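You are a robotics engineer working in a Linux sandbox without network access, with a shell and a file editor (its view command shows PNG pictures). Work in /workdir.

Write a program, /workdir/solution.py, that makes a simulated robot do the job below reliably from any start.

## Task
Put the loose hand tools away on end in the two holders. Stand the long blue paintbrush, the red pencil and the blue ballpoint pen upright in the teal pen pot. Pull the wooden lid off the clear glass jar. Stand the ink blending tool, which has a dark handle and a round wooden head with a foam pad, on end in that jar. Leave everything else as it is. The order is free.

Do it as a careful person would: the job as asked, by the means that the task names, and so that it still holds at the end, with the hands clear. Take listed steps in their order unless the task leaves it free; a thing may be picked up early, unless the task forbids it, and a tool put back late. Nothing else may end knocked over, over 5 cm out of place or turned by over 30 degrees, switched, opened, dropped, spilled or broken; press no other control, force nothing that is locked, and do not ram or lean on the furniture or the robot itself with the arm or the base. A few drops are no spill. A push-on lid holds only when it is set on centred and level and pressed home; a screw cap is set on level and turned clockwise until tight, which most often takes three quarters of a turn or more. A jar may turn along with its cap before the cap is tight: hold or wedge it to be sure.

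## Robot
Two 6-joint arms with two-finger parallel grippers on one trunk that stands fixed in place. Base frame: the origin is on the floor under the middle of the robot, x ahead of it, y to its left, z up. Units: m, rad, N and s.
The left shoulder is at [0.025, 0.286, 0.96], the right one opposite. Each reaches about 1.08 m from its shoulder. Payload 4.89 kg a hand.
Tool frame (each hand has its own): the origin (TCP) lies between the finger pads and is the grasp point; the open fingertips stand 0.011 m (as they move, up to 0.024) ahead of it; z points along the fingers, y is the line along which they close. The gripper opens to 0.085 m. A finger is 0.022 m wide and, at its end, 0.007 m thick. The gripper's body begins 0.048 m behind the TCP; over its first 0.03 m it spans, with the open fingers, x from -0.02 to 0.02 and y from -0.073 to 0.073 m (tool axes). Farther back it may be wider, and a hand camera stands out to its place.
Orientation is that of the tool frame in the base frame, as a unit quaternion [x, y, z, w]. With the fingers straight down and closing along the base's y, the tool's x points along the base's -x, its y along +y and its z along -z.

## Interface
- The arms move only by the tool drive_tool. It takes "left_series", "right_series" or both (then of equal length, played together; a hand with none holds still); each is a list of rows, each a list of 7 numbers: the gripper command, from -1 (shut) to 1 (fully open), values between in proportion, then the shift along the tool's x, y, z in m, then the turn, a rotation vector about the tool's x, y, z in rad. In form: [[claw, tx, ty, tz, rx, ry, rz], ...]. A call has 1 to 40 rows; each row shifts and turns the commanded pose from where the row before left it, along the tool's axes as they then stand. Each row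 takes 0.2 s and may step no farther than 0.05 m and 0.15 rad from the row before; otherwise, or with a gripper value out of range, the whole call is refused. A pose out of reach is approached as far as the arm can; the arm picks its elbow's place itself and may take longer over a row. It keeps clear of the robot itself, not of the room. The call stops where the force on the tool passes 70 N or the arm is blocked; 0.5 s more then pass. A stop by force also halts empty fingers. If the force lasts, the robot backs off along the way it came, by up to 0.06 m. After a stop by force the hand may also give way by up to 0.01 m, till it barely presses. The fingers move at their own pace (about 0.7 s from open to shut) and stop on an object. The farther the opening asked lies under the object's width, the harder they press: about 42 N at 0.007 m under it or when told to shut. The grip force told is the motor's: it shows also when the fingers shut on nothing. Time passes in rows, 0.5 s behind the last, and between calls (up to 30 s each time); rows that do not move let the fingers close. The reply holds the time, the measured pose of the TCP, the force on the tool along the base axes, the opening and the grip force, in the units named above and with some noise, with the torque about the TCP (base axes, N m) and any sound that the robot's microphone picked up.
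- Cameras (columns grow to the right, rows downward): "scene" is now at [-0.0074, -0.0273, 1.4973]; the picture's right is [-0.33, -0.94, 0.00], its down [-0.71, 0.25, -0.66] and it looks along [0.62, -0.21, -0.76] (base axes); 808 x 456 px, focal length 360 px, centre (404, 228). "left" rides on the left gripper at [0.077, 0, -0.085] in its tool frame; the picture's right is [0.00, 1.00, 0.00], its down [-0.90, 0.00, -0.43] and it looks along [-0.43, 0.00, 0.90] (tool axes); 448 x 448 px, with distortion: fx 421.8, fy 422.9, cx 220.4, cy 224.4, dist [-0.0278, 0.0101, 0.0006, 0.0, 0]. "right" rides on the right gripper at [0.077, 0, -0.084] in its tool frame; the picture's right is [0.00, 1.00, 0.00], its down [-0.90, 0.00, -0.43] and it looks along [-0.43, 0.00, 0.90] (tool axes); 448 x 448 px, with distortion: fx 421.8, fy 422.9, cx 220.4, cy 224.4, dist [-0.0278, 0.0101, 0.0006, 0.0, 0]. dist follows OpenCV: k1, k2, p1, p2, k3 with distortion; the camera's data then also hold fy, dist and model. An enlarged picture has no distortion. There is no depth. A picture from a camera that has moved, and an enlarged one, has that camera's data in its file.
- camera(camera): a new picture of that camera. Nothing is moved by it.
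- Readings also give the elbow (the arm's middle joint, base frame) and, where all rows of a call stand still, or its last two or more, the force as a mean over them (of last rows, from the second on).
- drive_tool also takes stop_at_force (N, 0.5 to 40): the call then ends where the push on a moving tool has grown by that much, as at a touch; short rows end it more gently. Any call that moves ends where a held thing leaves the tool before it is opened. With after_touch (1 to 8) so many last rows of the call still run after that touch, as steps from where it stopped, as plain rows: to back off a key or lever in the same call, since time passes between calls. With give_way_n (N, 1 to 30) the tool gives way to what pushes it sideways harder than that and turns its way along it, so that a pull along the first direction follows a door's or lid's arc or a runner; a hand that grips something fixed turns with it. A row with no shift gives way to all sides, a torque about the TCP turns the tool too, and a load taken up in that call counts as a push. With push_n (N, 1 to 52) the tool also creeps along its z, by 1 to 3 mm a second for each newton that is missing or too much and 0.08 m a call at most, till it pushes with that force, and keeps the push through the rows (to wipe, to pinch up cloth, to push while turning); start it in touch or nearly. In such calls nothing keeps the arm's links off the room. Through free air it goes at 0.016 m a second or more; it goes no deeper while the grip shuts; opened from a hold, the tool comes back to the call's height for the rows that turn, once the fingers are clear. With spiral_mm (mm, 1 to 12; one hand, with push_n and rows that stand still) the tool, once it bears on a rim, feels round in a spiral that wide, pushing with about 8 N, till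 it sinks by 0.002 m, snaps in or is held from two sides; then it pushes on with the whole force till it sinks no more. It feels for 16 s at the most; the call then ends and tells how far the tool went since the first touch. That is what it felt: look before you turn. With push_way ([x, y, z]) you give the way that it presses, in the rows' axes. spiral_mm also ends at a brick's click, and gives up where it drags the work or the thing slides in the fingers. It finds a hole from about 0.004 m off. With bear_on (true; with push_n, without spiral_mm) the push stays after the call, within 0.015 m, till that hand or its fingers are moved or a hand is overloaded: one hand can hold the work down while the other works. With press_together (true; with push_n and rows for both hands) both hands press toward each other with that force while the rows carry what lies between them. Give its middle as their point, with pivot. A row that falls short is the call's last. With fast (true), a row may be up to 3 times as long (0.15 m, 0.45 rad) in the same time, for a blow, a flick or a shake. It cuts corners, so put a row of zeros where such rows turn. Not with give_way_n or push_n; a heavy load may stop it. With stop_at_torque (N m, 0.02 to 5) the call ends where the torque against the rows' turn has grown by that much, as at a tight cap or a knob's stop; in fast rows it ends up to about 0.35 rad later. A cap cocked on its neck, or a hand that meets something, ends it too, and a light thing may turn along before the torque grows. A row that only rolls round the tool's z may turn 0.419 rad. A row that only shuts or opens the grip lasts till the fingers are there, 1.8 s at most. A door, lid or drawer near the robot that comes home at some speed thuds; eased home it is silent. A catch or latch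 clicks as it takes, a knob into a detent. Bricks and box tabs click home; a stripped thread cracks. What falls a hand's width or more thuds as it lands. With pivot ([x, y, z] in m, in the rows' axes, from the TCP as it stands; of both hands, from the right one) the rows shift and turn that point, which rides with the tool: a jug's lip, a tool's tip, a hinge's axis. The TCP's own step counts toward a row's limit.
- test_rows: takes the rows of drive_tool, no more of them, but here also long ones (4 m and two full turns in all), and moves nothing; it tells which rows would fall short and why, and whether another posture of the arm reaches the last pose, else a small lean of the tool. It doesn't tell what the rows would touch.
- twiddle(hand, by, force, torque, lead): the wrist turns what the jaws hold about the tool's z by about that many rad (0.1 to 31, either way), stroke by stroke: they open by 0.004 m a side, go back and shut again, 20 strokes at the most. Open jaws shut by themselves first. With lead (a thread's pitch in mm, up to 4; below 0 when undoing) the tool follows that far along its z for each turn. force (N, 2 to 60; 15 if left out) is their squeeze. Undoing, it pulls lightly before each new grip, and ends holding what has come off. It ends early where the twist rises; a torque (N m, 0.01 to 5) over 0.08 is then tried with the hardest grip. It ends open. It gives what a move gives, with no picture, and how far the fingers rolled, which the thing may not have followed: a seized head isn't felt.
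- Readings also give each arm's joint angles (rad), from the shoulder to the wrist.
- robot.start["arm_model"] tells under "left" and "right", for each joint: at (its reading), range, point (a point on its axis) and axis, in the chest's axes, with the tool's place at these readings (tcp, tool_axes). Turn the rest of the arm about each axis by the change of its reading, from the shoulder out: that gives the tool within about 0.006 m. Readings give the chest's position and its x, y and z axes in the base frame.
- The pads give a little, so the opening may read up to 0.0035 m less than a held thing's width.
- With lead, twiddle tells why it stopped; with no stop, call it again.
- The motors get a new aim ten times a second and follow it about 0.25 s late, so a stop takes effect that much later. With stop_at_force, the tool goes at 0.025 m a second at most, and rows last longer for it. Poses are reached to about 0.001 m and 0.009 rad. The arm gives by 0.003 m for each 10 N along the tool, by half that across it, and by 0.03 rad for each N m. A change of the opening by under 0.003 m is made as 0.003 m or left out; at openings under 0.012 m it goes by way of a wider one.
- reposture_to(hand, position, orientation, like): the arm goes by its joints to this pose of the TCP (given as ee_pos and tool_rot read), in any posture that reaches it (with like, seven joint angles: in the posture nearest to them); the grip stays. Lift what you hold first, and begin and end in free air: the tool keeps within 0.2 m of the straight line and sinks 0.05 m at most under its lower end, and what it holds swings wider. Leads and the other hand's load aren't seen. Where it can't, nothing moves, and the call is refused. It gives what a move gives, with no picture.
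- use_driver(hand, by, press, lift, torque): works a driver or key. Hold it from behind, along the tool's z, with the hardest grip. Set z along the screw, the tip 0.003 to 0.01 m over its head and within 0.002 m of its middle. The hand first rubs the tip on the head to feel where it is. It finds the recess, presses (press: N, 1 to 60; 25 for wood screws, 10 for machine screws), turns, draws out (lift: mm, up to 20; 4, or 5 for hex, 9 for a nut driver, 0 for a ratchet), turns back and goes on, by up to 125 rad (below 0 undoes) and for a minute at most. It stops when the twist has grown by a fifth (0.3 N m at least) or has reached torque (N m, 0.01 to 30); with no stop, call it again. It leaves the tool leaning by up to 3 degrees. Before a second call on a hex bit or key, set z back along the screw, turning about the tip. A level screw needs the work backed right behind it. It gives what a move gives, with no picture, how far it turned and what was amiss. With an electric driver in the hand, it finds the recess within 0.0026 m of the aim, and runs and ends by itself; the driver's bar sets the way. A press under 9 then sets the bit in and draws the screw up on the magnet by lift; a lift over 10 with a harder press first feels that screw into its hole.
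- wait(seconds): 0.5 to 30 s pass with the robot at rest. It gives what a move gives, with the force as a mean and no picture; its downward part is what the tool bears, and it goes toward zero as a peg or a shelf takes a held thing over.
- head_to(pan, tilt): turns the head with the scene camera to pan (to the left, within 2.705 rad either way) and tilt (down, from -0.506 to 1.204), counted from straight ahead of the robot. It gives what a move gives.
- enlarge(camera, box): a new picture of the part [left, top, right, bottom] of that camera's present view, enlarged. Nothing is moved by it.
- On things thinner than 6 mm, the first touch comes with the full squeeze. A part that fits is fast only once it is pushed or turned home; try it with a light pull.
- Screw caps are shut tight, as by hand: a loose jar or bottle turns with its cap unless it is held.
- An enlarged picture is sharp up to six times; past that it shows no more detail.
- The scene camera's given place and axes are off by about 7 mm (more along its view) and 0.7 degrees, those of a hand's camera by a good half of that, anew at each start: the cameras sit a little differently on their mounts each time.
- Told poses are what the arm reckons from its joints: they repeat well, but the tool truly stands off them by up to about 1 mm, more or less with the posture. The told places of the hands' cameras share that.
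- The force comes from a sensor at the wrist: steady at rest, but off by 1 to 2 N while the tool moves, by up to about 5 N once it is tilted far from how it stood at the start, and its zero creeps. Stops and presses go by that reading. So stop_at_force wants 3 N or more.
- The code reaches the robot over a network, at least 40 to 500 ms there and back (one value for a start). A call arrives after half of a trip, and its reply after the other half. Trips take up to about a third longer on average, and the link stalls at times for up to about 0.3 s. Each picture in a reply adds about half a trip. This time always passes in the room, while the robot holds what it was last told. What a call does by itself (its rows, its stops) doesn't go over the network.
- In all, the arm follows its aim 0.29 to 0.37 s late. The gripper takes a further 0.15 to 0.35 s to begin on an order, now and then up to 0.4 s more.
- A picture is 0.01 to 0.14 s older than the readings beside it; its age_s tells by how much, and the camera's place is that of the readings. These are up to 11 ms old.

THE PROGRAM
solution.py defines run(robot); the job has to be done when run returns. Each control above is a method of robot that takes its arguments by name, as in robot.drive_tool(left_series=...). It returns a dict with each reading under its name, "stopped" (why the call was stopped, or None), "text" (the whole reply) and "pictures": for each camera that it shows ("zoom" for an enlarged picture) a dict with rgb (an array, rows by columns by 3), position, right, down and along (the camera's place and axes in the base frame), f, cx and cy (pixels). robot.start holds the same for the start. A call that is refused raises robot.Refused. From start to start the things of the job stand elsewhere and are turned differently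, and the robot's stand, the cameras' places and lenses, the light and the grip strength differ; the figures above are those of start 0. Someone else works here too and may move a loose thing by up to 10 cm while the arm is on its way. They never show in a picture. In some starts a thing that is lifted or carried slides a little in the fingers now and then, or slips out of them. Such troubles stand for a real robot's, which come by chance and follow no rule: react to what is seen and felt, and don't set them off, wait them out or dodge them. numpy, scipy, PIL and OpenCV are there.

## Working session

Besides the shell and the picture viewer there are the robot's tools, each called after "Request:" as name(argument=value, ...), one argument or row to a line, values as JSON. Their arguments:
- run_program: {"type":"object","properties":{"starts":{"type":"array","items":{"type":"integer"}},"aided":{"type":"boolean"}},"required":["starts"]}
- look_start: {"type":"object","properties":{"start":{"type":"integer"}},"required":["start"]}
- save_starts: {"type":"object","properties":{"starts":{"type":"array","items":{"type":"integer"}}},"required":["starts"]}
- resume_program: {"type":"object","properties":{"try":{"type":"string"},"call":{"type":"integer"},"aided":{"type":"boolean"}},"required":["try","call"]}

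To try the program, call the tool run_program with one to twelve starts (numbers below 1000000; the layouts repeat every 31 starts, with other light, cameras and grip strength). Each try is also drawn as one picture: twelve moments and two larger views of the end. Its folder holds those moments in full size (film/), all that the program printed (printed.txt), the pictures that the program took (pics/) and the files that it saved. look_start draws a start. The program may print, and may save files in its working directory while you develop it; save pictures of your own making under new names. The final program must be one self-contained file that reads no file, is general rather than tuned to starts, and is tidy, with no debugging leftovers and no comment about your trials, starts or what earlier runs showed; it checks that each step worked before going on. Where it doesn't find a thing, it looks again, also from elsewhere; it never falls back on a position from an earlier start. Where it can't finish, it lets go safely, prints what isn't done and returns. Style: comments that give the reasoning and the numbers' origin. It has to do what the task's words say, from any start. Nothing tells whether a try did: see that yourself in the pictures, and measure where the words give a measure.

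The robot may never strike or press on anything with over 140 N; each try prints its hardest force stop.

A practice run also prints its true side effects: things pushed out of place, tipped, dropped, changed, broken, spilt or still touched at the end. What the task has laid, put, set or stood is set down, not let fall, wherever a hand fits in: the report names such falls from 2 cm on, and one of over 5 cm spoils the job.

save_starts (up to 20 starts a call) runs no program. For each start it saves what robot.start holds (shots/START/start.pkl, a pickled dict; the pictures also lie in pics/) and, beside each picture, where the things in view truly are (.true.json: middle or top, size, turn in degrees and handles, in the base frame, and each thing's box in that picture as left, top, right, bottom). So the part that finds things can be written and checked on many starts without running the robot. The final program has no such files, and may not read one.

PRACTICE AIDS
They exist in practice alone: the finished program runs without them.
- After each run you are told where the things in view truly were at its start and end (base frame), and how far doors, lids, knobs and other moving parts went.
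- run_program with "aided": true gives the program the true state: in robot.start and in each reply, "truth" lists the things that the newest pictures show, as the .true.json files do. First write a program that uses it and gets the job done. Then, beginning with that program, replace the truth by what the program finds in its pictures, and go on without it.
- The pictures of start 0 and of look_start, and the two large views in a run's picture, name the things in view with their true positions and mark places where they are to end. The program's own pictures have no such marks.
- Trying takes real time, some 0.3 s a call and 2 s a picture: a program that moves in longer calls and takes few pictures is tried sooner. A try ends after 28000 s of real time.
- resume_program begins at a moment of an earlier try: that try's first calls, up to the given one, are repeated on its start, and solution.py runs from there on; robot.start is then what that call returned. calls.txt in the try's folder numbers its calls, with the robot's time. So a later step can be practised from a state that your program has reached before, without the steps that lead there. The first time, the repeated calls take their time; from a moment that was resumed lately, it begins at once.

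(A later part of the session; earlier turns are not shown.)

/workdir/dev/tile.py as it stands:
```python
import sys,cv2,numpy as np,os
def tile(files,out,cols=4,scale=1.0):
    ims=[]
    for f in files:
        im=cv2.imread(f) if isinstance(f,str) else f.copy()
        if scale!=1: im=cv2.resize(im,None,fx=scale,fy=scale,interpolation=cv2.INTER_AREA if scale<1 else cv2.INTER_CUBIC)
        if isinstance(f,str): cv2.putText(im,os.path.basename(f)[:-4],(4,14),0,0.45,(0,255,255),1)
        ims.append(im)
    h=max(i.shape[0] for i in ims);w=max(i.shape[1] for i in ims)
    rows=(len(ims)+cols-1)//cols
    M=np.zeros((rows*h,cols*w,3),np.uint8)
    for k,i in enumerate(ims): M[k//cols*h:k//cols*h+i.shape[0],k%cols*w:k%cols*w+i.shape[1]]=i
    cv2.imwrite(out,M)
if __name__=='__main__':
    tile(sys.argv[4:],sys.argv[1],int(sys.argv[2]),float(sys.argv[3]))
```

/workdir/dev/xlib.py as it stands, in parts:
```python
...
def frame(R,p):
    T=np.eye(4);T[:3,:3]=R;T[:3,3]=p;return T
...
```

View /workdir/view/a.png

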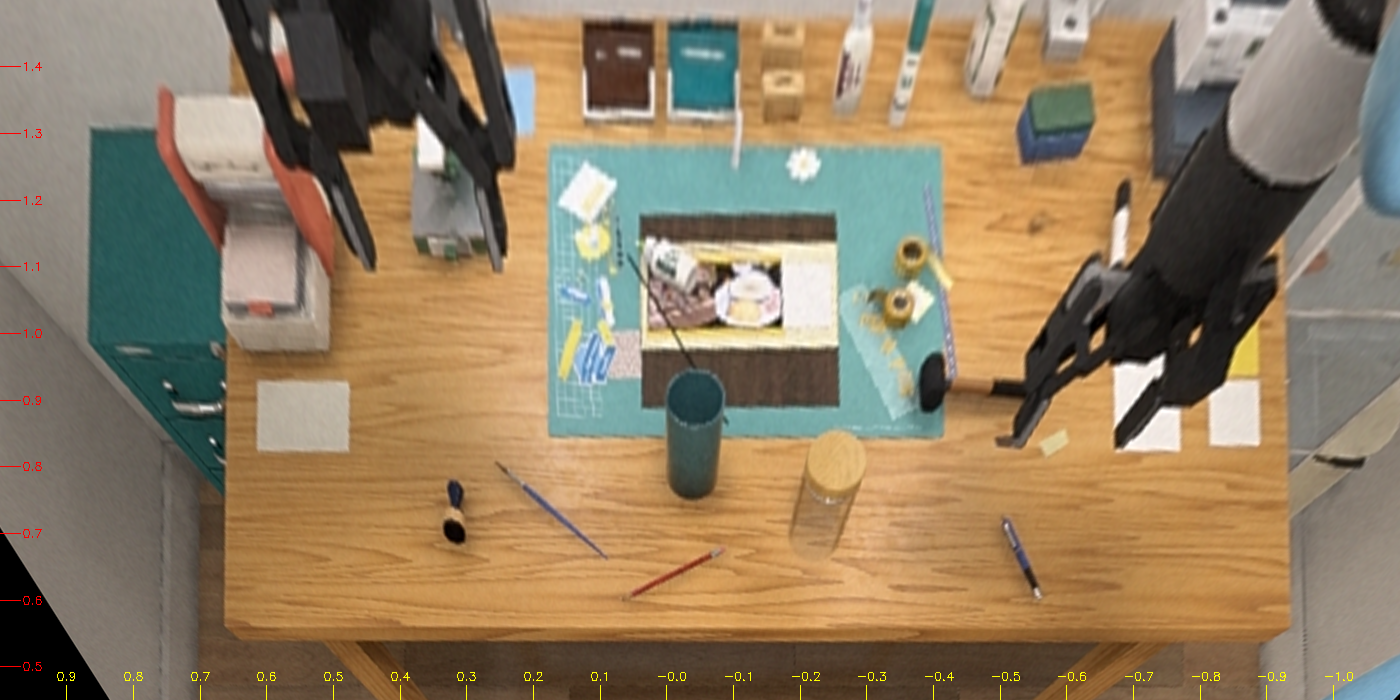

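```bash
mkdir -p /workdir/src; cd /workdir; cat > src/00_head.py <<'E'
"""Put the brush, pencil and pen in the pen pot, open the jar and stand the ink tool in it."""
import itertools

import cv2
import numpy as np
from scipy import ndimage, optimize
from scipy.spatial.transform import Rotation

UP = np.array([0.0, 0.0, 1.0])
HANDS = ("left", "right")
OTHER = {"left": "right", "right": "left"}


class Trouble(Exception):
    """A step did not work; the job takes stock and tries again."""


E
cat > src/10_geometry.py <<'E'
# ---------------------------------------------------------------------------------------------
# Poses are 4 x 4 matrices in the base frame. Most helpers also take stacks of them.
# ---------------------------------------------------------------------------------------------

def unit(v):
    v = np.asarray(v, float)
    return v / np.maximum(np.linalg.norm(v, axis=-1, keepdims=True), 1e-12)


def dot(a, b):
    return np.sum(a * b, axis=-1)


def heading(angle):
    """The level unit vector at this angle from the base's x."""
    angle = np.asarray(angle, float)
    return np.stack([np.cos(angle), np.sin(angle), np.zeros_like(angle)], -1)


def angle_between(a, b):
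    return np.arccos(np.clip(dot(unit(a), unit(b)), -1, 1))


def flat_distance(a, b):
    return np.linalg.norm(np.asarray(a)[..., :2] - np.asarray(b)[..., :2], axis=-1)


def make_pose(origin, y_axis, z_axis):
    origin, y, z = np.broadcast_arrays(origin, unit(y_axis), unit(z_axis))
    pose = np.zeros(origin.shape[:-1] + (4, 4))
    pose[..., :3, :] = np.stack([np.cross(y, z), y, z, origin], -1)
    pose[..., 3, 3] = 1
    return pose


def downward(origin, yaw):
    """Fingers straight down; at yaw 0 they close along y, with the camera toward the robot."""
    return make_pose(origin, heading(np.asarray(yaw) + np.pi / 2), -UP)


def shifted(pose, by):
    by = np.asarray(by, float)
    pose = np.array(np.broadcast_to(pose, np.broadcast_shapes(pose.shape[:-2], by.shape[:-1]) + (4, 4)))
    pose[..., :3, 3] += by
    return pose


def backed(pose, distance):
    """The pose drawn back along its fingers."""
    return shifted(pose, -distance * pose[..., :3, 2])


def turned(pose, turn, about):
    """The pose turned by a rotation vector (base axes) about a point."""
    rotation = Rotation.from_rotvec(turn).as_matrix()
    motion = np.zeros(rotation.shape[:-2] + (4, 4))
    motion[..., :3, :3] = rotation
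    motion[..., :3, 3] = about - np.einsum("...ij,...j->...i", rotation, about)
    motion[..., 3, 3] = 1
    return motion @ pose


def to_base(pose, point):
    return np.einsum("...ij,...j->...i", pose[..., :3, :3], point) + pose[..., :3, 3]


def to_local(pose, point):
    return np.einsum("...ji,...j->...i", pose[..., :3, :3], point - pose[..., :3, 3])


def straight(start, end, spacing=0.01):
    """Poses on the straight way between two; 1 rad of turn counts as 0.3 m."""
    turn = Rotation.from_matrix(end[:3, :3] @ start[:3, :3].T).as_rotvec()
    shift = end[:3, 3] - start[:3, 3]
    count = int(max(np.linalg.norm(shift), 0.3 * np.linalg.norm(turn)) / spacing) + 2
    share = np.linspace(0, 1, count)[:, None]
    return shifted(turned(start, share * turn, start[:3, 3]), share * shift)


def segment_distance(points, a, b):
    span = b - a
    share = np.clip(dot(points - a, span) / max(dot(span, span), 1e-12), 0, 1)
    return np.linalg.norm(points - a - share[..., None] * span, axis=-1)


E
cat > src/20_arm.py <<'E'
# ---------------------------------------------------------------------------------------------
# The arms: kinematics and a body of spheres, to plan moves that keep off the room.
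# ---------------------------------------------------------------------------------------------

FULL_OPENING = 0.085
PAD_HALF_WIDTH = 0.011
PAD_THICKNESS = 0.007


def tip_ahead(opening):
    """How far the fingertips stand ahead of the TCP. They swing on links of 0.057 m, which
    gives the told 0.011 m when open and 0.024 m when shut."""
    return 0.024 - 0.057 + np.sqrt(0.057 ** 2 - (opening / 2 - 0.006) ** 2)


def gripper_spheres(opening):
    """Rows of x, y, z and radius in the tool frame. The fingers' 16 rows come first."""
    tip, half = tip_ahead(opening), opening / 2
    rows = []
    for side in (-1, 1):
        for x in (-0.0075, 0.0075):
            rows += [[x, side * (half + 0.0035), tip - back, 0.0035] for back in (0.0035, 0.015)]
        rows += [[x, side * (half + 0.007), tip - 0.03, 0.008] for x in (-0.005, 0.005)]
        rows += [[x, side * (half + 0.016), tip - 0.05, 0.014] for x in (-0.006, 0.006)]
    for side in (-1, 1):
        rows += [[0, side * (0.5 * half + 0.032), -0.062, 0.021], [0, side * 0.04, -0.088, 0.022]]
    rows += [[0, 0, -0.078, 0.028], [0, 0, -0.105, 0.04], [0, 0, -0.135, 0.042]]
    rows += [[0.082, 0, -0.096, 0.028], [0.05, 0, -0.115, 0.018]]    # the camera and its bracket
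    return np.array(rows)


FINGER_SPHERES = 16


class Arm:
    """One arm, in the posture family that it starts in: elbow up and wrist unflipped."""

    # Joints are kept this far inside their ranges. The elbow (third) and the wrist's bend
    # (fifth) also keep off their singular, stretched-out positions.
    JOINT_MARGIN = 0.12
    LEAST_ELBOW = 0.3
    LEAST_WRIST = 0.3

    def __init__(self, model, chest):
        used = [0, 1, 3, 4, 5, 6]                   # the third of the seven joints is fixed
        points = np.array(model["point"])[used]
        self.side = np.sign(points[0, 1])
        self.base = points[0] + chest
        lengths = np.linalg.norm(np.diff(points, axis=0), axis=1)
        across = -self.side * np.array(model["axis"][1])
        self.shoulder_in, self.elbow_in, _, self.wrist_in = (points[1:5] - points[0]) @ across
        self.upper = np.sqrt(lengths[1] ** 2 - (self.shoulder_in - self.elbow_in) ** 2)
        self.fore = lengths[2]
        self.link = abs((points[5] - points[4]) @ np.array(model["axis"][4]))
        self.tool = abs((np.array(model["tcp"]) - points[4]) @ np.array(model["axis"][6]))
        self.limits = np.array(model["range"])[used] + [self.JOINT_MARGIN, -self.JOINT_MARGIN]
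        self.limits[2, 0] = self.LEAST_ELBOW
        self.limits[4] = self.LEAST_WRIST, np.pi - self.LEAST_WRIST

    def _skeleton(self, q):
        out = heading(-self.side * q[..., 0])
        left = np.cross(UP, out)
        inward = -self.side * left

        def slanted(angle):
            return np.sin(angle)[..., None] * out + np.cos(angle)[..., None] * UP

        upper = self.upper * slanted(q[..., 1])
        shoulder = self.base + self.shoulder_in * inward
        elbow = self.base + self.elbow_in * inward + upper
        wrist1 = elbow + self.fore * slanted(q[..., 1] + q[..., 2])
        wrist2 = wrist1 + (self.wrist_in - self.elbow_in) * inward
        link = slanted(q[..., 1] + q[..., 2] - q[..., 3] + np.pi / 2)
        centre = wrist2 + self.link * link
        z = np.sin(q[..., 4, None]) * np.cross(left, link) + np.cos(q[..., 4, None]) * inward
        x = -np.cos(q[..., 5, None]) * link + self.side * np.sin(q[..., 5, None]) * np.cross(z, link)
        # Each link as a capsule: its two ends, its radius and how many spheres stand for it.
        capsules = [(shoulder, shoulder + upper, 0.062, 6),
                    (shoulder + upper, elbow, 0.065, 3),
                    (elbow, wrist1, 0.046, 9),
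                    (wrist1 - 0.015 * inward, wrist2, 0.046, 4),
                    (wrist2 - 0.015 * link, centre, 0.046, 4),
                    (centre - 0.015 * z, centre + 0.08 * z, 0.043, 4)]
        return make_pose(centre + self.tool * z, np.cross(z, x), z), capsules

    def forward(self, q):
        return self._skeleton(q)[0]

    def inverse(self, pose):
        """Joint angles for the poses, and whether each is within reach and the limits."""
        x, z = pose[..., :3, 0], pose[..., :3, 2]
        centre = pose[..., :3, 3] - self.tool * z - self.base
        sideways = self.wrist_in / np.maximum(np.linalg.norm(centre[..., :2], axis=-1), 1e-6)
        azimuth = np.arctan2(centre[..., 1], centre[..., 0]) + self.side * np.arcsin(np.minimum(sideways, 1))
        out = heading(azimuth)
        left = np.cross(UP, out)
        link = unit(np.cross(z, left))
        wrist = centre - self.link * link
        r, h = dot(wrist, out), wrist[..., 2]
        cosine = (r * r + h * h - self.upper ** 2 - self.fore ** 2) / (2 * self.upper * self.fore)
        elbow = np.arccos(np.clip(cosine, -1, 1))
        lift = np.arctan2(r, h) - np.arctan2(self.fore * np.sin(elbow), self.upper + self.fore * np.cos(elbow))
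        pitch = lift + elbow - np.arctan2(dot(link, out), link[..., 2]) + np.pi / 2
        lowest = self.limits[3].mean() - np.pi
        q = np.stack([-self.side * azimuth, lift, elbow, (pitch - lowest) % (2 * np.pi) + lowest,
                      np.arccos(np.clip(-self.side * dot(z, left), -1, 1)),
                      np.arctan2(self.side * dot(x, np.cross(z, link)), -dot(x, link))], -1)
        return q, (sideways < 1) & np.all((q >= self.limits[:, 0]) & (q <= self.limits[:, 1]), -1)

    def strain(self, q):
        """A cost that is 0 for easy postures and grows to 1 for each joint at its limit."""
        room = np.minimum(q - self.limits[:, 0], self.limits[:, 1] - q)
        return np.sum(np.clip(1 - room / 0.45, 0, 1) ** 2, -1)

    def spheres(self, q, on_tool):
        """Centres and radii of the spheres that ride on the tool, and then of the links."""
        pose, capsules = self._skeleton(q)
        centres = [to_base(pose[..., None, :, :], on_tool[:, :3])]
        radii = [on_tool[:, 3]]
        for a, b, radius, count in capsules:
            centres.append(a[..., None, :] + np.linspace(0, 1, count)[:, None] * (b - a)[..., None, :])
            radii.append(np.full(count, radius))
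        return np.concatenate(centres, -2), np.concatenate(radii)


E
cat > dev/t_arm.py <<'E'
import pickle,glob
exec(''.join(open(f).read() for f in sorted(glob.glob('src/[012]*.py'))))
np.set_printoptions(precision=4,suppress=True)
for s in (0,5,16,27):
    d=pickle.load(open(f'shots/{s}/start.pkl','rb'))
    for h in HANDS:
        a=Arm(d['arm_model'][h],np.array(d['chest position']))
        q=np.array(d[h+'_joint angles'])[[0,1,3,4,5,6]]
        P=a.forward(q)
        print(h,a.shoulder_in,a.elbow_in,a.wrist_in,a.upper,a.fore,a.link,a.tool); print(P[:3,3]-d[h+'_ee_pos'],Rotation.from_matrix(P[:3,:3]).as_quat(),a.inverse(P)[0]-q)
# against the product of exponentials
m=d['arm_model']
rng=np.random.default_rng(0)
for h in HANDS:
    a=Arm(m[h],np.array(d['chest position']))
    for k in range(3):
        q=rng.uniform(a.limits[:,0],a.limits[:,1]); q[1]=rng.uniform(-0.3,1);q[2]=rng.uniform(.4,2);q[0]*=0.3
        q7=np.insert(q,2,0)
        T=np.eye(4);T[:3,:3]=np.array(m[h]['tool_axes']).T;T[:3,3]=m[h]['tcp']
        for j in range(6,-1,-1):
            T=turned(T,np.array(m[h]['axis'][j])*(q7[j]-m[h]['at'][j]),np.array(m[h]['point'][j]))
        T[:3,3]+=d['chest position']
        print(np.abs(T-a.forward(q)).max(),np.abs(a.inverse(a.forward(q))[0]-q).max(),a.inverse(a.forward(q))[1])
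E
python3 dev/t_arm.py
```

```text
left 0.13803848999999999 0.00697426999999998 0.13405093999999995 0.42499698850202644 0.3920076657413729 2.0730000000004245e-05 0.24204425
[-0.0969  0.0249  0.0004] [-0.      1.     -0.0002  0.001 ] [0. 0. 0. 0. 0. 0.]
right 0.13796181 0.0070245000000000056 0.13401864 0.4250358936018979 0.39195731910502707 8.231999999999871e-05 0.24210226999999998
[-0.0981  0.0193  0.0001] [ 0.      1.     -0.0001 -0.    ] [ 0. -0. -0. -0.  0.  0.]
left 0.13798858999999997 0.006980689999999956 0.13399811999999997 0.4249562567342549 0.3919945280230325 1.4329999999991686e-05 0.24203845999999998
[-0.0972  0.0234  0.0001] [-0.      1.     -0.      0.0005] [ 0. -0.  0.  0.  0.  0.]
right 0.13800062 0.007003259999999972 0.13393269 0.42496110607093257 0.3920860364766896 0.00013111999999998835 0.24211979000000003
[-0.0998  0.0012 -0.0006] [ 0.      1.     -0.0001 -0.    ] [-0. -0.  0.  0.  0. -0.]
left 0.13802176 0.007019800000000012 0.13400167999999996 0.4249701595125926 0.3920390414231726 3.419999999999442e-05 0.24203267
[-0.0854  0.0518 -0.0006] [-0.0005  1.      0.0001  0.0001] [ 0. -0.  0.  0.  0.  0.]
right 0.13800596999999998 0.006965920000000012 0.13396345999999998 0.4250046532639348 0.39202848110819705 8.977000000000792e-05 0.2419912
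[-0.0969  0.024   0.0002] [ 0.0005  1.      0.     -0.0005] [-0. -0.  0.  0.  0. -0.]
left 0.13801261 0.006959599999999972 0.13406685 0.42496957369903543 0.3919468586428522 2.999999999999997e-05 0.24199955
[-0.0996 -0.0005  0.    ] [-0.      1.      0.0001 -0.    ] [-0. -0.  0.  0.  0. -0.]
right 0.13797664999999998 0.006994849999999981 0.13395685 0.4250106446534722 0.391990318758002 0.00016914999999999655 0.24204316999999997
[-0.0989 -0.0098  0.0002] [ 0.003   1.      0.0008 -0.0011] [0. 0. 0. 0. 0. 0.]
0.0962386614881865 8.881784197001252e-16 True
0.07152116793153307 6.661338147750939e-16 True
0.06534903010723764 2.220446049250313e-16 True
0.09539231463958098 6.661338147750939e-16 True
0.09139322329170252 6.661338147750939e-16 True
0.0866994767090602 6.661338147750939e-16 True
```

```bash
cd /workdir; sed -i 's/@ np.array(model\["axis"\]\[4\]))/@ np.array(model["axis"][5]))/' src/20_arm.py; python3 dev/t_arm.py | tail -10
```

```text
left 0.13801261 0.006959599999999972 0.13406685 0.42496957369903543 0.3919468586428522 0.10000970000000009 0.24199955
[0.0004 0.0005 0.    ] [-0.      1.      0.0001 -0.    ] [-0. -0.  0.  0.  0. -0.]
right 0.13797664999999998 0.006994849999999981 0.13395685 0.4250106446534722 0.391990318758002 0.10006923000000001 0.24204316999999997
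[ 0.0005  0.     -0.    ] [ 0.003   1.      0.0008 -0.0011] [ 0. -0.  0.  0.  0.  0.]
0.0001442763168473249 8.881784197001252e-16 True
0.00012723891062105253 2.220446049250313e-16 True
0.00016921070755997192 2.220446049250313e-16 True
0.00015007078061468615 2.220446049250313e-16 True
9.57858878658513e-05 3.3306690738754696e-16 True
9.130071720123145e-05 8.881784197001252e-16 True
```

```bash
cd /workdir; cat > src/30_motion.py <<'E'
# ---------------------------------------------------------------------------------------------
# The room as the planner knows it, and the moves through it.
# ---------------------------------------------------------------------------------------------

TABLE = 0.76            # height of the table top
CLUTTER = 0.05          # the mallet, the tallest thing near the bare strip, is 0.04 m high


class Room:
    """The table and what stands or lies on it."""

    def __init__(self):
        self.edge = 0.5             # x of the table's front edge; the survey measures it
        self.bare = None            # a Map of the distance to whatever is not bare table
        self.cans = {}              # upright cylinders by name: centre, radius, height
        self.rods = {}              # capsules by name: two ends and a radius

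    def forget(self, name):
        self.cans.pop(name, None)
        self.rods.pop(name, None)

    def table_gap(self, centres):
        ahead, above = self.edge - centres[..., 0], centres[..., 2] - TABLE
        outside = np.hypot(np.maximum(ahead, 0), np.maximum(above, 0))
        return outside + np.minimum(np.maximum(ahead, above), 0)

    def things_gap(self, centres, ignore=()):
        gap = np.full(centres.shape[:-1], 1.0)
        for name, (middle, radius, height) in self.cans.items():
            if name not in ignore:
                beside, above = flat_distance(centres, middle) - radius, centres[..., 2] - TABLE - height
                outside = np.hypot(np.maximum(beside, 0), np.maximum(above, 0))
                gap = np.minimum(gap, outside + np.minimum(np.maximum(beside, above), 0))
        for name, (a, b, radius) in self.rods.items():
            if name not in ignore:
                gap = np.minimum(gap, segment_distance(centres, a, b) - radius)
        return gap

    def clutter_gap(self, centres):
        """The height over things that are not modelled one by one."""
        if self.bare is None:
            return np.full(centres.shape[:-1], 1.0)
        above = np.maximum(centres[..., 2] - TABLE - CLUTTER, 0)
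        beside = np.where(centres[..., 0] < self.edge + 0.05, 1.0, self.bare.at(centres))
        return np.hypot(beside, above)

    def free_radius(self, points, ignore=()):
        """How far these points of the table are from its edge and from everything on it."""
        points = np.array(points, float)
        points[..., 2] = TABLE + 0.005
        gap = np.minimum(self.things_gap(points, ignore), points[..., 0] - self.edge)
        return gap if self.bare is None else np.minimum(gap, self.bare.at(points))


class Rig:
    """Both arms: their readings, what they hold, and planned moves."""

    ROW_SHIFT, ROW_TURN, MOST_ROWS = 0.045, 0.135, 40     # a tenth under drive_tool's limits
    MARGIN = 0.025                                        # kept to the room on free moves

    def __init__(self, robot, room):
        self.robot, self.room = robot, room
        self.reading = robot.start
        chest = np.array(robot.start["chest position"])
        self.arms = {hand: Arm(robot.start["arm_model"][hand], chest) for hand in HANDS}
        self.asked = {hand: self.width(hand) for hand in HANDS}       # the opening asked for
        self.load = {hand: np.zeros((0, 4)) for hand in HANDS}        # held thing, as spheres
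        self.random = np.random.default_rng(0)

    def pose(self, hand):
        pose = np.eye(4)
        pose[:3, :3] = Rotation.from_quat(self.reading[hand + "_tool_rot"]).as_matrix()
        pose[:3, 3] = self.reading[hand + "_ee_pos"]
        return pose

    def joints(self, hand):
        return np.array(self.reading[hand + "_joint angles"])[[0, 1, 3, 4, 5, 6]]

    def width(self, hand):
        return min(self.reading[hand + "_grip_width"], FULL_OPENING)

    def force(self, hand):
        return np.array(self.reading[hand + "_wrist_force"])

    def body(self, hand):
        """The spheres of an arm as it stands, with what it holds."""
        on_tool = np.vstack([gripper_spheres(self.width(hand)), self.load[hand]])
        return self.arms[hand].spheres(self.joints(hand), on_tool)

    def clearance(self, hand, q, opening=None, load=None, ignore=(), low=False, other=True):
        """The least gap between the arm at these joint angles and anything else.

        `low` is for poses in which the fingers and the load are meant to be at the table.
        """
        load = self.load[hand] if load is None else load
        gripper = gripper_spheres(self.width(hand) if opening is None else opening)
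        centres, radii = self.arms[hand].spheres(q, np.vstack([load, gripper]))
        first = len(load) + FINGER_SPHERES if low else 0
        gap = np.min(self.room.things_gap(centres, ignore) - radii, -1)
        ground = np.minimum(self.room.table_gap(centres), self.room.clutter_gap(centres)) - radii
        gap = np.minimum(gap, ground[..., first:].min(-1))
        # The trunk and head lie within 0.2 m of the base's z; only the upper arm comes nearer.
        trunk = np.linalg.norm(centres[..., :2], axis=-1) - radii - 0.2
        gap = np.minimum(gap, trunk[..., :len(load) + len(gripper)].min(-1))
        if other:
            gap = np.minimum(gap, spheres_gap(centres, radii, *self.body(OTHER[hand])))
        return gap

    def assess(self, hand, poses, **how):
        """Joint angles and clearance for poses; the clearance is -1 where out of reach."""
        q, reachable = self.arms[hand].inverse(poses)
        gap = np.full(reachable.shape, -1.0)
        if reachable.any():
            gap[reachable] = self.clearance(hand, q[reachable], **how)
        return q, gap

    def drive(self, hand, rows, **options):
        """Play rows of shift and turn at the opening asked for. Returns why they were stopped."""
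        claw = float(np.clip(2 * self.asked[hand] / FULL_OPENING - 1, -1, 1))
        rows = [[claw] + [float(value) for value in row] for row in rows]
        for first in range(0, len(rows), self.MOST_ROWS):
            series = {hand + "_series": rows[first:first + self.MOST_ROWS]}
            self.reading = self.robot.drive_tool(**series, **options)
            if self.reading["stopped"]:
                return self.reading["stopped"]
        return None

    def follow(self, hand, path, pace=1.0, **options):
        """Go along a path of poses that starts where the hand is, easing in and out."""
        places, turns = path[:, :3, 3], Rotation.from_matrix(path[:, :3, :3])
        steps = np.maximum(np.linalg.norm(np.diff(places, axis=0), axis=1) / self.ROW_SHIFT,
                           (turns[:-1].inv() * turns[1:]).magnitude() / self.ROW_TURN) / pace
        along = np.concatenate([[0], np.cumsum(steps + 1e-9)])
        weights = [0.3, 0.7] + [1.0] * max(int(np.ceil(along[-1] - 2)), 0) + [0.7, 0.3]
        marks = np.concatenate([[0], np.cumsum(weights)]) / sum(weights) * along[-1]
        marks = np.minimum(marks, along[-1])
        places = np.stack([np.interp(marks, along, column) for column in places.T], -1)
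        turns = Slerp(along, turns)(marks)
        back = turns[:-1].inv()
        rows = np.hstack([back.apply(np.diff(places, axis=0)), (back * turns[1:]).as_rotvec()])
        return self.drive(hand, rows, **options)

    def line(self, hand, goal, pace=1.0, **options):
        return self.follow(hand, straight(self.pose(hand), goal), pace, **options)

    def grip(self, hand, opening):
        """Drive the fingers toward an opening and return the width that they stop at."""
        self.asked[hand] = opening
        self.drive(hand, np.zeros((2, 6)))
        return self.width(hand)

    def detours(self, hand, start, goal):
        """Joint-space via points to try, the shortest ways first."""
        arm = self.arms[hand]
        yield []

        def raised(q, by):
            pose = arm.forward(q)
            inward = unit((arm.base - pose[:3, 3]) * [1, 1, 0])
            for draw_in in (0.0, 0.05, 0.12):
                via, reachable = arm.inverse(shifted(pose, by * UP + draw_in * inward))
                if reachable:
                    return [via]
            return []

        for by in (0.05, 0.1, 0.16, 0.24):
            first, last = raised(start, by), raised(goal, by)
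            yield from (raised((start + goal) / 2, by), first, last, first + last)
        for attempt in range(300):
            spread = (0.15 + attempt / 400) * np.array([0.6, 0.5, 0.6, 1, 1, 1])
            via = start + self.random.uniform(0.2, 0.8) * (goal - start) + self.random.normal(0, spread)
            via = np.clip(via, arm.limits[:, 0], arm.limits[:, 1])
            by = self.random.choice([0.03, 0.08, 0.15])
            yield raised(start, by) + [via] + raised(goal, by)

    def route(self, hand, goal, ignore=()):
        """A path of poses to the goal that keeps clear, or None."""
        arm = self.arms[hand]
        start, end = arm.inverse(self.pose(hand))[0], arm.inverse(goal)
        if not end[1]:
            return None
        ends = np.array([start, end[0]])
        at_ends = self.clearance(hand, ends, ignore=ignore)
        for tried, vias in enumerate(self.detours(hand, *ends)):
            corners = [ends[0], *vias, ends[1]]
            q = np.vstack([np.linspace(a, b, int(np.abs(b - a).max() / 0.025) + 2)[:-1]
                           for a, b in zip(corners, corners[1:])] + [ends[1:]])
            path = arm.forward(q)
            # A load stays over the table if it can, so that a slip does not lose it.
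            if len(self.load[hand]) and tried < 150:
                ahead = to_base(path, self.load[hand][:, :3].mean(0))[:, 0]
                if ahead.min() < min(self.room.edge + 0.04, ahead[0], ahead[-1]) - 0.005:
                    continue
            # Close to its ends a path may be as tight as they are.
            gone = np.linalg.norm(path[:, None, :3, 3] - path[[0, -1], :3, 3], axis=-1)
            need = np.minimum(self.MARGIN, np.min(at_ends + 0.15 * gone, axis=1)) - 0.003
            if np.all(self.clearance(hand, q, ignore=ignore) >= need):
                return path
        return None

    def travel(self, hand, goal, pace=1.0, ignore=()):
        """Go to a pose through free air."""
        path = self.route(hand, goal, ignore)
        if path is None:
            raise Trouble(f"no clear way for the {hand} arm")
        stopped = self.follow(hand, path, pace)
        if stopped:
            raise Trouble(f"the {hand} arm was stopped: {stopped}")
        miss = np.linalg.norm(self.pose(hand)[:3, 3] - goal[:3, 3])
        if miss > 0.02:
            raise Trouble(f"the {hand} arm fell {miss:.2f} m short")


def spheres_gap(centres, radii, other_centres, other_radii):
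    """The least gap between each set of spheres in a stack and one other set."""
    squared = (dot(centres, centres)[..., None] + dot(other_centres, other_centres)
               - 2 * centres @ other_centres.T)
    return np.min(np.sqrt(np.maximum(squared, 0)) - radii[:, None] - other_radii, axis=(-1, -2))


E
sed -i 's/import Rotation$/import Rotation, Slerp/' src/00_head.py
cat > dev/xl2.py <<'E'
import pickle,time
np.set_printoptions(precision=4, suppress=True, linewidth=160)
class XX:
    def __init__(s,robot):
        s.robot=robot; s.room=Room(); s.rig=Rig(robot,s.room); s.T={}
        s.note(robot.start)
        s.room.edge=s.c('ink blending tool')[0]-0.185
        s.room.cans['pot']=(s.c('teal pen pot'),0.04,0.098); s.room.cans['jar']=(s.c('glass storage jar'),0.04,0.11)
    def note(s,r):
        for t in r.get('truth') or []: s.T[t['name']]=t
        return r
    def c(s,n): return np.array(s.T[n]['centre'])
    def say(s,h,tag=''):
        r=s.rig.reading
        print(tag,h,r[h+'_ee_pos'],'F',r[h+'_wrist_force'],'Fo',r[OTHER[h]+'_wrist_force'],'w',r[h+'_grip_width'],r[h+'_grasp_force'],'t',r['clock'],r['stopped'],[l for l in r['text'].split('\n') if 'sound' in l or 'hear' in l])
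    def cam(s,h,name):
        r=s.note(s.robot.camera(camera=h)); pickle.dump((r,s.rig.reading),open(name+'.pkl','wb')); return r
    def zoom(s,p,name,half=0.15,show=()):
        cam=s.scene
        d=p-cam['position'];z=d@cam['along'];u=cam['cx']+cam['f']*(d@cam['right'])/z;v=cam['cy']+cam['f']*(d@cam['down'])/z
        k=cam['f']*half/z
        box=[int(max(u-k*1.77,0)),int(max(v-k,0)),int(min(u+k*1.77,808)),int(min(v+k,456))]
        r=s.note(s.robot.enlarge(camera='scene',box=box)); pickle.dump((r,s.rig.reading),open(name+'.pkl','wb'))
        for n in show: print('   true',n,{k:v for k,v in s.T[n].items() if k in('centre','yaw','tilt','foot_top_z')})
    def head(s,pan=-0.1,tilt=0.8):
        s.rig.reading=s.robot.head_to(pan=pan,tilt=tilt); s.scene=s.robot.camera(camera='scene')['pictures']['scene']
    def park(s,h):
        sd=1 if h=='left' else -1
        s.rig.travel(h,downward(np.array([0.53,sd*0.49,1.1]),sd*0.4))
E
cat > dev/x2.py <<'E'
def run(robot):
    x=XX(robot); rig=x.rig
    x.park('left');x.park('right');x.head()
    jar=x.c('lid'); spot=np.array([0.66,-0.17,0])
    az=np.radians(-35); d=heading(az); tau=np.radians(12)
    zt=np.cos(tau)*d-np.sin(tau)*UP
    side=make_pose(np.array([spot[0],spot[1],TABLE+0.048])-0.003*d,-np.cross(UP,d),zt)
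    print(side, rig.assess('left',np.array([side,backed(side,0.08)]),ignore=['jar']))
    yaw=az+np.pi
    top=downward(np.array([jar[0],jar[1],0.870]),yaw)
    print(rig.assess('right',top[None],ignore=['jar']))
    rig.travel('right',shifted(top,0.06*UP)); x.say('right','hover'); x.cam('right','hover')
    print(rig.line('right',top,0.3,stop_at_force=8)); x.say('right')
    rig.grip('right',0); x.say('right','grip')
    x.room.forget('jar')
    up=shifted(top,0.015*UP); rig.line('right',up,0.2); x.say('right','up')
    top2=downward(np.array([spot[0],spot[1],0.870]),yaw)
    rig.line('right',shifted(top2,0.015*UP),0.4); x.say('right','carried')
    rig.line('right',top2,0.1); x.say('right','down')
    x.room.cans['jar']=(spot,0.04,0.11)
    rig.travel('left',backed(side,0.09)); x.say('left','pre'); x.cam('left','pre')
    print(rig.line('left',side,0.3,stop_at_force=10)); x.say('left','in'); x.cam('left','in')
    x.zoom(spot+[0,0,0.85],'z1',0.2,['lid','glass storage jar'])
    rig.grip('left',0); x.say('left','grip')
    for k in range(12):
        print(rig.drive('right',[[0,0,-0.0015,0,0,0]]*1)); x.say('right','pull')
    print(rig.reading['text'])
    x.zoom(spot+[0,0,0.85],'z2',0.12,['lid','glass storage jar'])
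    rig.line('right',shifted(rig.pose('right'),0.03*UP),0.3); x.say('right','up');x.cam('right','lidheld');x.cam('left','sideopen')
    lay=downward(np.array([0.68,-0.38,0.870-0.084]),yaw)
    rig.line('right',shifted(lay,0.13*UP)); rig.line('right',shifted(lay,0.012*UP),0.5); x.say('right')
    print(rig.line('right',shifted(lay,-0.006*UP),0.03,stop_at_force=3)); x.say('right','laid')
    rig.grip('right',0.085); rig.line('right',shifted(lay,0.15*UP),0.5); x.cam('right','lidlaid')
    rig.grip('left',0.085); rig.line('left',backed(side,0.09),0.3); x.cam('left','sideopen2'); x.park('left')
    x.zoom(spot+[0,0,0.85],'z3',0.15,['lid','glass storage jar'])
    for k,(h,yw) in enumerate([(0.2,0),(0.12,0),(0.06,0),(0.06,yaw)]):
        rig.travel('right',downward(np.array([spot[0],spot[1],0.854+h]),yw)); x.cam('right','open%d'%k)
    top3=downward(np.array([spot[0],spot[1],0.845]),yaw)
    print(rig.line('right',top3,0.3,stop_at_force=8)); x.say('right'); rig.grip('right',0); x.say('right','grip jar')
    rig.line('right',shifted(top3,0.015*UP),0.2); x.say('right','up'); x.cam('right','jarheld')
    top4=downward(np.array([jar[0],jar[1],0.845]),yaw)
    rig.line('right',shifted(top4,0.015*UP),0.4)
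    print(rig.line('right',shifted(top4,-0.005*UP),0.03,stop_at_force=3)); x.say('right','down')
    rig.grip('right',0.085); rig.line('right',shifted(top4,0.1*UP),0.5); x.park('right')
    x.zoom(jar,'z4',0.2,['lid','glass storage jar'])
E
cat src/[0-3]*.py dev/xl2.py dev/x2.py > solution.py
```

```text
(no output)
```

Request:
run_program(
  starts=[0],
  aided=true,
)

```text
start 0: the program crashed; ended at 23 s after 11 calls; force stops 0; side effects: button jar was pushed out of place; button jar/cap is still touched; picture: runs/004_start0/film.png
truly, at the start (base frame, m): art brush middle [0.757, 0.169, 0.765], turned 50.0 degrees; teal pen pot middle [0.813, -0.047, 0.809], turned 179.0 degrees; pencil middle [0.659, -0.019, 0.764], turned 116.0 degrees; pen middle [0.683, -0.549, 0.765], turned -156.0 degrees; glass storage jar middle [0.718, -0.233, 0.807], turned -22.0 degrees; ink blending tool middle [0.744, 0.31, 0.775], turned -90.0 degrees; lid middle [0.718, -0.233, 0.857], turned -22.0 degrees
truly, at the end (base frame, m): art brush middle [0.757, 0.169, 0.765], turned 50.0 degrees; teal pen pot middle [0.813, -0.047, 0.809], turned 179.0 degrees; pencil middle [0.659, -0.019, 0.764], turned 116.0 degrees; glass storage jar middle [0.661, -0.17, 0.807], turned -22.0 degrees; ink blending tool middle [0.744, 0.31, 0.775], turned -90.0 degrees; lid middle [0.661, -0.17, 0.857], turned -22.0 degrees; bottom page margin middle [0.941, -0.121, 0.762], turned to 0.0 degrees (shut -150.0, open 150.0); lower page margin middle [0.986, -0.121, 0.762], turned to -0.0 degrees (shut -150.0, open 150.0); black rubber mallet middle [0.935, -0.491, 0.775], turned -90.0 degrees; dark brown paper strip middle [1.024, -0.025, 0.763], its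 own corners [[1.154, 0.054, 0.762], [0.891, -0.099, 0.762], [0.894, -0.104, 0.762], [1.157, 0.05, 0.762]], 100% lying open; beige camera print card middle [1.0, 0.056, 0.762], turned -90.0 degrees; brown card offcut middle [0.869, -0.536, 0.76], turned -90.0 degrees; blue banner die-cut middle [0.994, 0.104, 0.762], turned -90.0 degrees; scrapbook page middle [1.092, -0.12, 0.762], turned -90.0 degrees
truly, parts that move: bottom page margin turns from -150 (shut) to 150 (open) degrees: 0 at the start, 0 to 0 on the way, 0 at the end; lower page margin turns from -150 (shut) to 150 (open) degrees: -0 at the start, -0 to -0 on the way, -0 at the end
[[ 0.1703 -0.5736  0.8013  0.6575]
 [-0.1193 -0.8192 -0.561  -0.1683]
 [ 0.9781  0.     -0.2079  0.808 ]
 [ 0.      0.      0.      1.    ]] (array([[ 0.619 ,  1.2051,  1.4777,  4.0441,  1.5788, -3.1399],
       [ 0.6203,  1.101 ,  1.7469,  4.2093,  1.58  , -3.1396]]), array([-1., -1.]))
(array([[ 0.08  ,  0.586 ,  1.5259,  2.112 ,  1.5708, -2.4508]]), array([0.0992]))
hover right [0.7199, -0.2332, 0.9309] F [-0.2, -0.1, 0.3] Fo [0.6, -0.4, -0.2] w 0.0852 0.1 t 11.7 None []
None
 right [0.7172, -0.2329, 0.8696] F [0.1, 0.5, 0.1] Fo [0.6, -0.6, 0.1] w 0.0852 0.0 t 15.2 None []
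grip right [0.717, -0.2331, 0.8701] F [0.3, 0.4, 0.1] Fo [0.4, -0.5, -0.3] w 0.0789 42.1 t 17.6 None []
up right [0.718, -0.233, 0.8841] F [-0.3, 0.1, -3.7] Fo [0.5, -0.1, -0.2] w 0.0789 41.7 t 19.2 None []
carried right [0.6606, -0.1698, 0.8856] F [0.0, -0.4, -3.2] Fo [0.4, -0.7, -0.3] w 0.0789 41.7 t 21.4 None []
down right [0.6601, -0.1696, 0.8703] F [-0.1, -0.2, -2.1] Fo [0.4, -0.7, -0.1] w 0.0789 41.6 t 23.3 None []
Traceback (most recent call last):
  File "solution.py", line 497, in run
    rig.travel('left',backed(side,0.09)); x.say('left','pre'); x.cam('left','pre')
    ~~~~~~~~~~^^^^^^^^^^^^^^^^^^^^^^^^^^
  File "solution.py", line 432, in travel
    raise Trouble(f"no clear way for the {hand} arm")
<run_path>.Trouble: no clear way for the left arm
```

```bash
cd /workdir; python3 - <<'E'
import re
s=open('src/20_arm.py').read()
s=s.replace("""        self.limits[4] = self.LEAST_WRIST, np.pi - self.LEAST_WRIST
""","""        self.limits[4] = self.LEAST_WRIST, np.pi - self.LEAST_WRIST
        self.limits[5] = -self.MOST_ROLL, self.MOST_ROLL
""").replace("""    LEAST_WRIST = 0.3
""","""    LEAST_WRIST = 0.3
    MOST_ROLL = 2.93        # the controller turns the last joint by up to 2.967 rad
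""")
open('src/20_arm.py','w').write(s)
s=open('dev/x2.py').read()
s=s.replace("az=np.radians(-35)","az=np.radians(5)").replace("tau=np.radians(12)","tau=np.radians(15)").replace("yaw=az+np.pi","yaw=az+np.pi-0.7").replace("-0.003*d","-0.005*d")
open('dev/x2.py','w').write(s)
E
cat src/[0-3]*.py dev/xl2.py dev/x2.py > solution.py
cat > dev/t1.py <<'E'
import pickle,glob
exec(''.join(open(f).read() for f in sorted(glob.glob('src/[0123]*.py'))))
np.set_printoptions(precision=3,suppress=True)
class R: start=pickle.load(open('shots/0/start.pkl','rb'))
room=Room();room.edge=0.56;rig=Rig(R,room)
spot=np.array([0.66,-0.17,0])
for a in range(-120,60,15):
    az=np.radians(a); d=heading(az); tau=np.radians(15)
    zt=np.cos(tau)*d-np.sin(tau)*UP
    side=make_pose(np.array([spot[0],spot[1],TABLE+0.048])-0.005*d,-np.cross(UP,d),zt)
    q,g=rig.assess('left',np.array([side,backed(side,0.09)]),other=False)
    print(a,q[0],g)
for a in range(0,360,20):
    print(a,rig.assess('right',downward(np.array([.66,-.17,.87]),np.radians(a))[None]))
E
python3 dev/t1.py
```

```text
-120 [0.324 1.151 0.963 1.477 0.328 0.907] [0.035 0.058]
-105 [0.318 1.124 1.293 2.624 0.268 1.785] [-1. -1.]
-90 [0.335 1.197 1.338 3.422 0.422 2.503] [-0.025  0.018]
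-75 [0.38  1.19  1.423 3.763 0.686 2.808] [-0.038 -0.   ]
-60 [0.453 1.172 1.5   3.93  0.999 2.968] [-1. -1.]
-45 [0.549 1.166 1.526 3.994 1.343 3.079] [-1. -1.]
-30 [ 0.654  1.178  1.487  3.973  1.697 -3.108] [-1. -1.]
-15 [ 0.751  1.21   1.385  3.871  2.042 -3.005] [-1. -1.]
0 [ 0.826  1.26   1.232  3.686  2.361 -2.868] [0.016 0.059]
15 [ 0.875  1.313  1.061  3.377  2.639 -2.632] [0.016 0.059]
30 [ 0.898  1.304  0.957  2.767  2.841 -2.096] [ 0.034 -1.   ]
45 [ 0.9    1.316  0.668  1.582  2.856 -1.154] [-1. -1.]
0 (array([[0.187, 0.517, 1.642, 2.158, 1.571, 0.187]]), array([0.099]))
20 (array([[ 0.187,  0.517,  1.642,  2.158,  1.571, -0.162]]), array([0.099]))
40 (array([[ 0.187,  0.517,  1.642,  2.158,  1.571, -0.511]]), array([0.099]))
60 (array([[ 0.187,  0.517,  1.642,  2.158,  1.571, -0.86 ]]), array([0.099]))
80 (array([[ 0.187,  0.517,  1.642,  2.158,  1.571, -1.209]]), array([0.099]))
100 (array([[ 0.187,  0.517,  1.642,  2.158,  1.571, -1.558]]), array([0.099]))
120 (array([[ 0.187,  0.517,  1.642,  2.158,  1.571, -1.907]]), array([0.099]))
140 (array([[ 0.187,  0.517,  1.642,  2.158,  1.571, -2.256]]), array([0.099]))
160 (array([[ 0.187,  0.517,  1.642,  2.158,  1.571, -2.605]]), array([0.099]))
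180 (array([[ 0.187,  0.517,  1.642,  2.158,  1.571, -2.954]]), array([-1.]))
200 (array([[0.187, 0.517, 1.642, 2.158, 1.571, 2.98 ]]), array([-1.]))
220 (array([[0.187, 0.517, 1.642, 2.158, 1.571, 2.631]]), array([0.099]))
240 (array([[0.187, 0.517, 1.642, 2.158, 1.571, 2.282]]), array([0.099]))
260 (array([[0.187, 0.517, 1.642, 2.158, 1.571, 1.933]]), array([0.099]))
280 (array([[0.187, 0.517, 1.642, 2.158, 1.571, 1.584]]), array([0.099]))
300 (array([[0.187, 0.517, 1.642, 2.158, 1.571, 1.235]]), array([0.099]))
320 (array([[0.187, 0.517, 1.642, 2.158, 1.571, 0.886]]), array([0.099]))
340 (array([[0.187, 0.517, 1.642, 2.158, 1.571, 0.536]]), array([0.099]))
```

Request:
run_program(
  starts=[0],
  aided=true,
)

```text
start 0: the program ran to its end; ended at 117 s after 63 calls; force stops 0; side effects: none; picture: runs/005_start0/film.png
truly, at the start (base frame, m): art brush middle [0.757, 0.169, 0.765], turned 50.0 degrees; teal pen pot middle [0.813, -0.047, 0.809], turned 179.0 degrees; pencil middle [0.659, -0.019, 0.764], turned 116.0 degrees; pen middle [0.683, -0.549, 0.765], turned -156.0 degrees; glass storage jar middle [0.718, -0.233, 0.807], turned -22.0 degrees; ink blending tool middle [0.744, 0.31, 0.775], turned -90.0 degrees; lid middle [0.718, -0.233, 0.857], turned -22.0 degrees
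truly, at the end (base frame, m): art brush middle [0.757, 0.169, 0.765], turned 50.0 degrees; teal pen pot middle [0.813, -0.047, 0.809], turned 179.0 degrees; pencil middle [0.659, -0.019, 0.764], turned 116.0 degrees; pen middle [0.683, -0.549, 0.765], turned -156.0 degrees; glass storage jar middle [0.718, -0.232, 0.807], turned -22.0 degrees; ink blending tool middle [0.744, 0.31, 0.775], turned -90.0 degrees; lid middle [0.68, -0.378, 0.773], turned -24.0 degrees
truly, parts that move: bottom page margin turns from -150 (shut) to 150 (open) degrees: 0 at the start, 0 to 0 on the way, 0 at the end; lower page margin turns from -150 (shut) to 150 (open) degrees: -0 at the start, -0 to -0 on the way, -0 at the end
_tool_rot: [0.953, -0.302, -0.001, -0.001]
right_wrist_force: [0.2, 0.3, -0.6]
right_ft_torque: [-0.06, 0.06, -0.03]
right_grip_width: 0.0789
right_grasp_force: 41.7
right_joint angles: [0.187, 0.494, 0.0, 1.623, 2.115, 1.569, -2.344]
right_elbow: [0.2569, -0.3759, 1.334]
right joints allow a turn about the tool's z of: [5.411, -0.698]
chest position: [-0.0002, -0.0002, 0.9599]
chest axes: [[1.0, 0.0, 0.0], [0.0, 1.0, 0.0], [0.0, 0.0, 1.0]]
head pan, tilt: [-0.101, 0.799]
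   true lid {'centre': [0.66, -0.169, 0.875], 'yaw': -22.0, 'tilt': 0, 'foot_top_z': [0.862, 0.888]}
   true glass storage jar {'centre': [0.66, -0.169, 0.807], 'yaw': -22.0, 'tilt': 0, 'foot_top_z': [0.76, 0.854]}
up right [0.66, -0.1702, 0.9186] F [-0.1, -0.2, -1.0] Fo [2.1, 1.8, -0.3] w 0.0789 41.7 t 56.7 None []
 right [0.6807, -0.3803, 0.7975] F [-0.3, 0.0, -0.4] Fo [2.3, 2.1, -0.4] w 0.0783 40.6 t 61.7 None []
stopped in row 10 (right hand): the force on the tool changed by as much as was asked; the commanded pose now lies on the row's line, as far along as the tool got
laid right [0.6803, -0.3787, 0.7896] F [0.0, 0.0, -0.2] Fo [2.2, 2.1, -0.3] w 0.0783 40.6 t 64.3 stopped in row 10 (right hand): the force on the tool changed by as much as was asked; the commanded pose now lies on the row's line, as far along as the tool got []
   true lid {'centre': [0.68, -0.378, 0.773], 'yaw': -24.0, 'tilt': 0, 'foot_top_z': [0.76, 0.785]}
   true glass storage jar {'centre': [0.66, -0.169, 0.807], 'yaw': -22.0, 'tilt': 0, 'foot_top_z': [0.76, 0.854]}
None
 right [0.6604, -0.1708, 0.845] F [-0.1, -0.1, -0.1] Fo [-0.2, 0.4, -0.1] w 0.0852 0.0 t 97.9 None []
grip jar right [0.6605, -0.1707, 0.8451] F [0.0, 0.0, 0.1] Fo [-0.1, 0.2, -0.3] w 0.0801 41.3 t 100.1 None []
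up right [0.6595, -0.1696, 0.8603] F [0.3, 0.1, -2.9] Fo [-0.2, 0.2, -0.3] w 0.0801 41.3 t 101.6 None []
stopped in row 14 (right hand): the force on the tool changed by as much as was asked; the commanded pose now lies on the row's line, as far along as the tool got
down right [0.7184, -0.233, 0.8453] F [0.4, 0.1, -2.1] Fo [0.0, 0.1, -0.4] w 0.0801 41.9 t 107.5 stopped in row 14 (right hand): the force on the tool changed by as much as was asked; the commanded pose now lies on the row's line, as far along as the tool got []
   true lid {'centre': [0.68, -0.378, 0.773], 'yaw': -24.0, 'tilt': 0, 'foot_top_z': [0.76, 0.785]}
   true glass storage jar {'centre': [0.718, -0.232, 0.807], 'yaw': -22.0, 'tilt': 0, 'foot_top_z': [0.76, 0.854]}
```

```bash
cd /workdir; grep -E "^(pull|in|pre|grip|hover|up|down|carried) " runs/005_start0/printed.txt | cut -c1-200; cat > dev/pk.py <<'E'
import sys,pickle,cv2,os
sys.path.insert(0,'/workdir/dev')
from tile import tile
def load(f):
    r=pickle.load(open(f,'rb'))
    r=r[0] if isinstance(r,tuple) else r
    p=list(r['pictures'].values())[0]
    im=p['rgb'][:,:,::-1].copy(); cv2.putText(im,os.path.basename(f)[:-4],(4,14),0,0.5,(0,255,255),1)
    return im
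if __name__=='__main__':
    tile([load(sys.argv[4]+'/'+n+'.pkl') for n in sys.argv[5:]],sys.argv[1],int(sys.argv[2]),float(sys.argv[3]))
E
python3 dev/pk.py view/a.png 2 1 runs/005_start0 z1 z2 z3 z4; python3 dev/pk.py view/b.png 4 0.85 runs/005_start0 hover pre in lidheld sideopen lidlaid sideopen2 open0 open1 open2 open3 jarheld
```

```text
hover right [0.7189, -0.2332, 0.9311] F [-0.1, -0.3, 0.2] Fo [0.8, 0.2, -0.4] w 0.0852 0.1 t 11.7 None []
grip right [0.7183, -0.2337, 0.8704] F [-0.4, -0.2, 3.0] Fo [0.7, 0.3, -0.7] w 0.0789 42.3 t 17.6 None []
up right [0.718, -0.2329, 0.8837] F [0.0, 0.4, -3.8] Fo [0.8, 0.2, -0.5] w 0.0789 41.9 t 19.2 None []
carried right [0.6598, -0.17, 0.8859] F [0.1, -0.2, -3.0] Fo [0.4, -0.2, -0.6] w 0.0789 41.8 t 21.3 None []
down right [0.6605, -0.1699, 0.871] F [-0.5, 0.0, -0.5] Fo [0.5, -0.1, -0.4] w 0.0789 41.0 t 23.3 None []
pre left [0.5701, -0.1767, 0.8306] F [2.2, 2.0, -0.3] Fo [-0.6, 0.5, 0.5] w 0.0852 0.0 t 36.1 None []
in left [0.6553, -0.1698, 0.8076] F [1.9, 1.0, -0.7] Fo [-0.4, 0.4, 0.0] w 0.0852 0.1 t 40.6 None []
grip left [0.6551, -0.1698, 0.8076] F [2.6, 1.9, -0.2] Fo [-0.7, 0.6, 0.1] w 0.078 41.1 t 43.2 None []
pull right [0.6603, -0.1703, 0.8719] F [0.1, 0.0, 0.6] Fo [2.6, 1.7, -0.1] w 0.0789 41.3 t 44.1 None ['heard: pop']
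pull right [0.6603, -0.1702, 0.8735] F [0.0, 0.2, -0.1] Fo [2.3, 1.7, -0.2] w 0.0789 41.2 t 45.1 None []
pull right [0.6603, -0.1701, 0.8753] F [-0.4, 0.2, -0.5] Fo [2.1, 1.5, -0.4] w 0.0789 41.2 t 46.1 None []
pull right [0.6601, -0.1701, 0.8765] F [-0.5, -0.2, -0.3] Fo [2.4, 1.6, -0.3] w 0.0789 41.8 t 47.0 None []
pull right [0.66, -0.17, 0.8782] F [0.0, -0.1, -0.7] Fo [2.1, 1.6, -0.3] w 0.0789 42.1 t 48.0 None []
pull right [0.6601, -0.1702, 0.8793] F [-0.2, -0.3, -0.6] Fo [2.0, 1.7, -0.2] w 0.0789 41.3 t 48.9 None []
pull right [0.6601, -0.1703, 0.8811] F [-0.3, 0.2, -0.6] Fo [2.3, 1.4, -0.4] w 0.0789 41.5 t 49.9 None []
pull right [0.6602, -0.1701, 0.8826] F [-0.2, 0.3, -0.6] Fo [2.3, 1.7, -0.3] w 0.0789 41.7 t 50.9 None []
pull right [0.6603, -0.1701, 0.8844] F [-0.3, 0.4, -0.4] Fo [2.5, 1.6, -0.3] w 0.0789 41.0 t 51.9 None []
pull right [0.6603, -0.1699, 0.8853] F [-0.2, 0.1, -0.7] Fo [2.1, 1.8, -0.2] w 0.0789 41.0 t 52.8 None []
pull right [0.6604, -0.17, 0.8872] F [0.1, 0.1, -0.4] Fo [2.6, 1.6, -0.4] w 0.0789 41.6 t 53.8 None []
pull right [0.6603, -0.1702, 0.8889] F [0.2, 0.3, -0.6] Fo [2.2, 1.8, -0.5] w 0.0789 41.7 t 54.8 None []
up right [0.66, -0.1702, 0.9186] F [-0.1, -0.2, -1.0] Fo [2.1, 1.8, -0.3] w 0.0789 41.7 t 56.7 None []
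grip jar right [0.6605, -0.1707, 0.8451] F [0.0, 0.0, 0.1] Fo [-0.1, 0.2, -0.3] w 0.0801 41.3 t 100.1 None []
up right [0.6595, -0.1696, 0.8603] F [0.3, 0.1, -2.9] Fo [-0.2, 0.2, -0.3] w 0.0801 41.3 t 101.6 None []
down right [0.7184, -0.233, 0.8453] F [0.4, 0.1, -2.1] Fo [0.0, 0.1, -0.4] w 0.0801 41.9 t 107.5 stopped in row 14 (right hand): the force on the tool changed by as much as was asked; the commanded po
```

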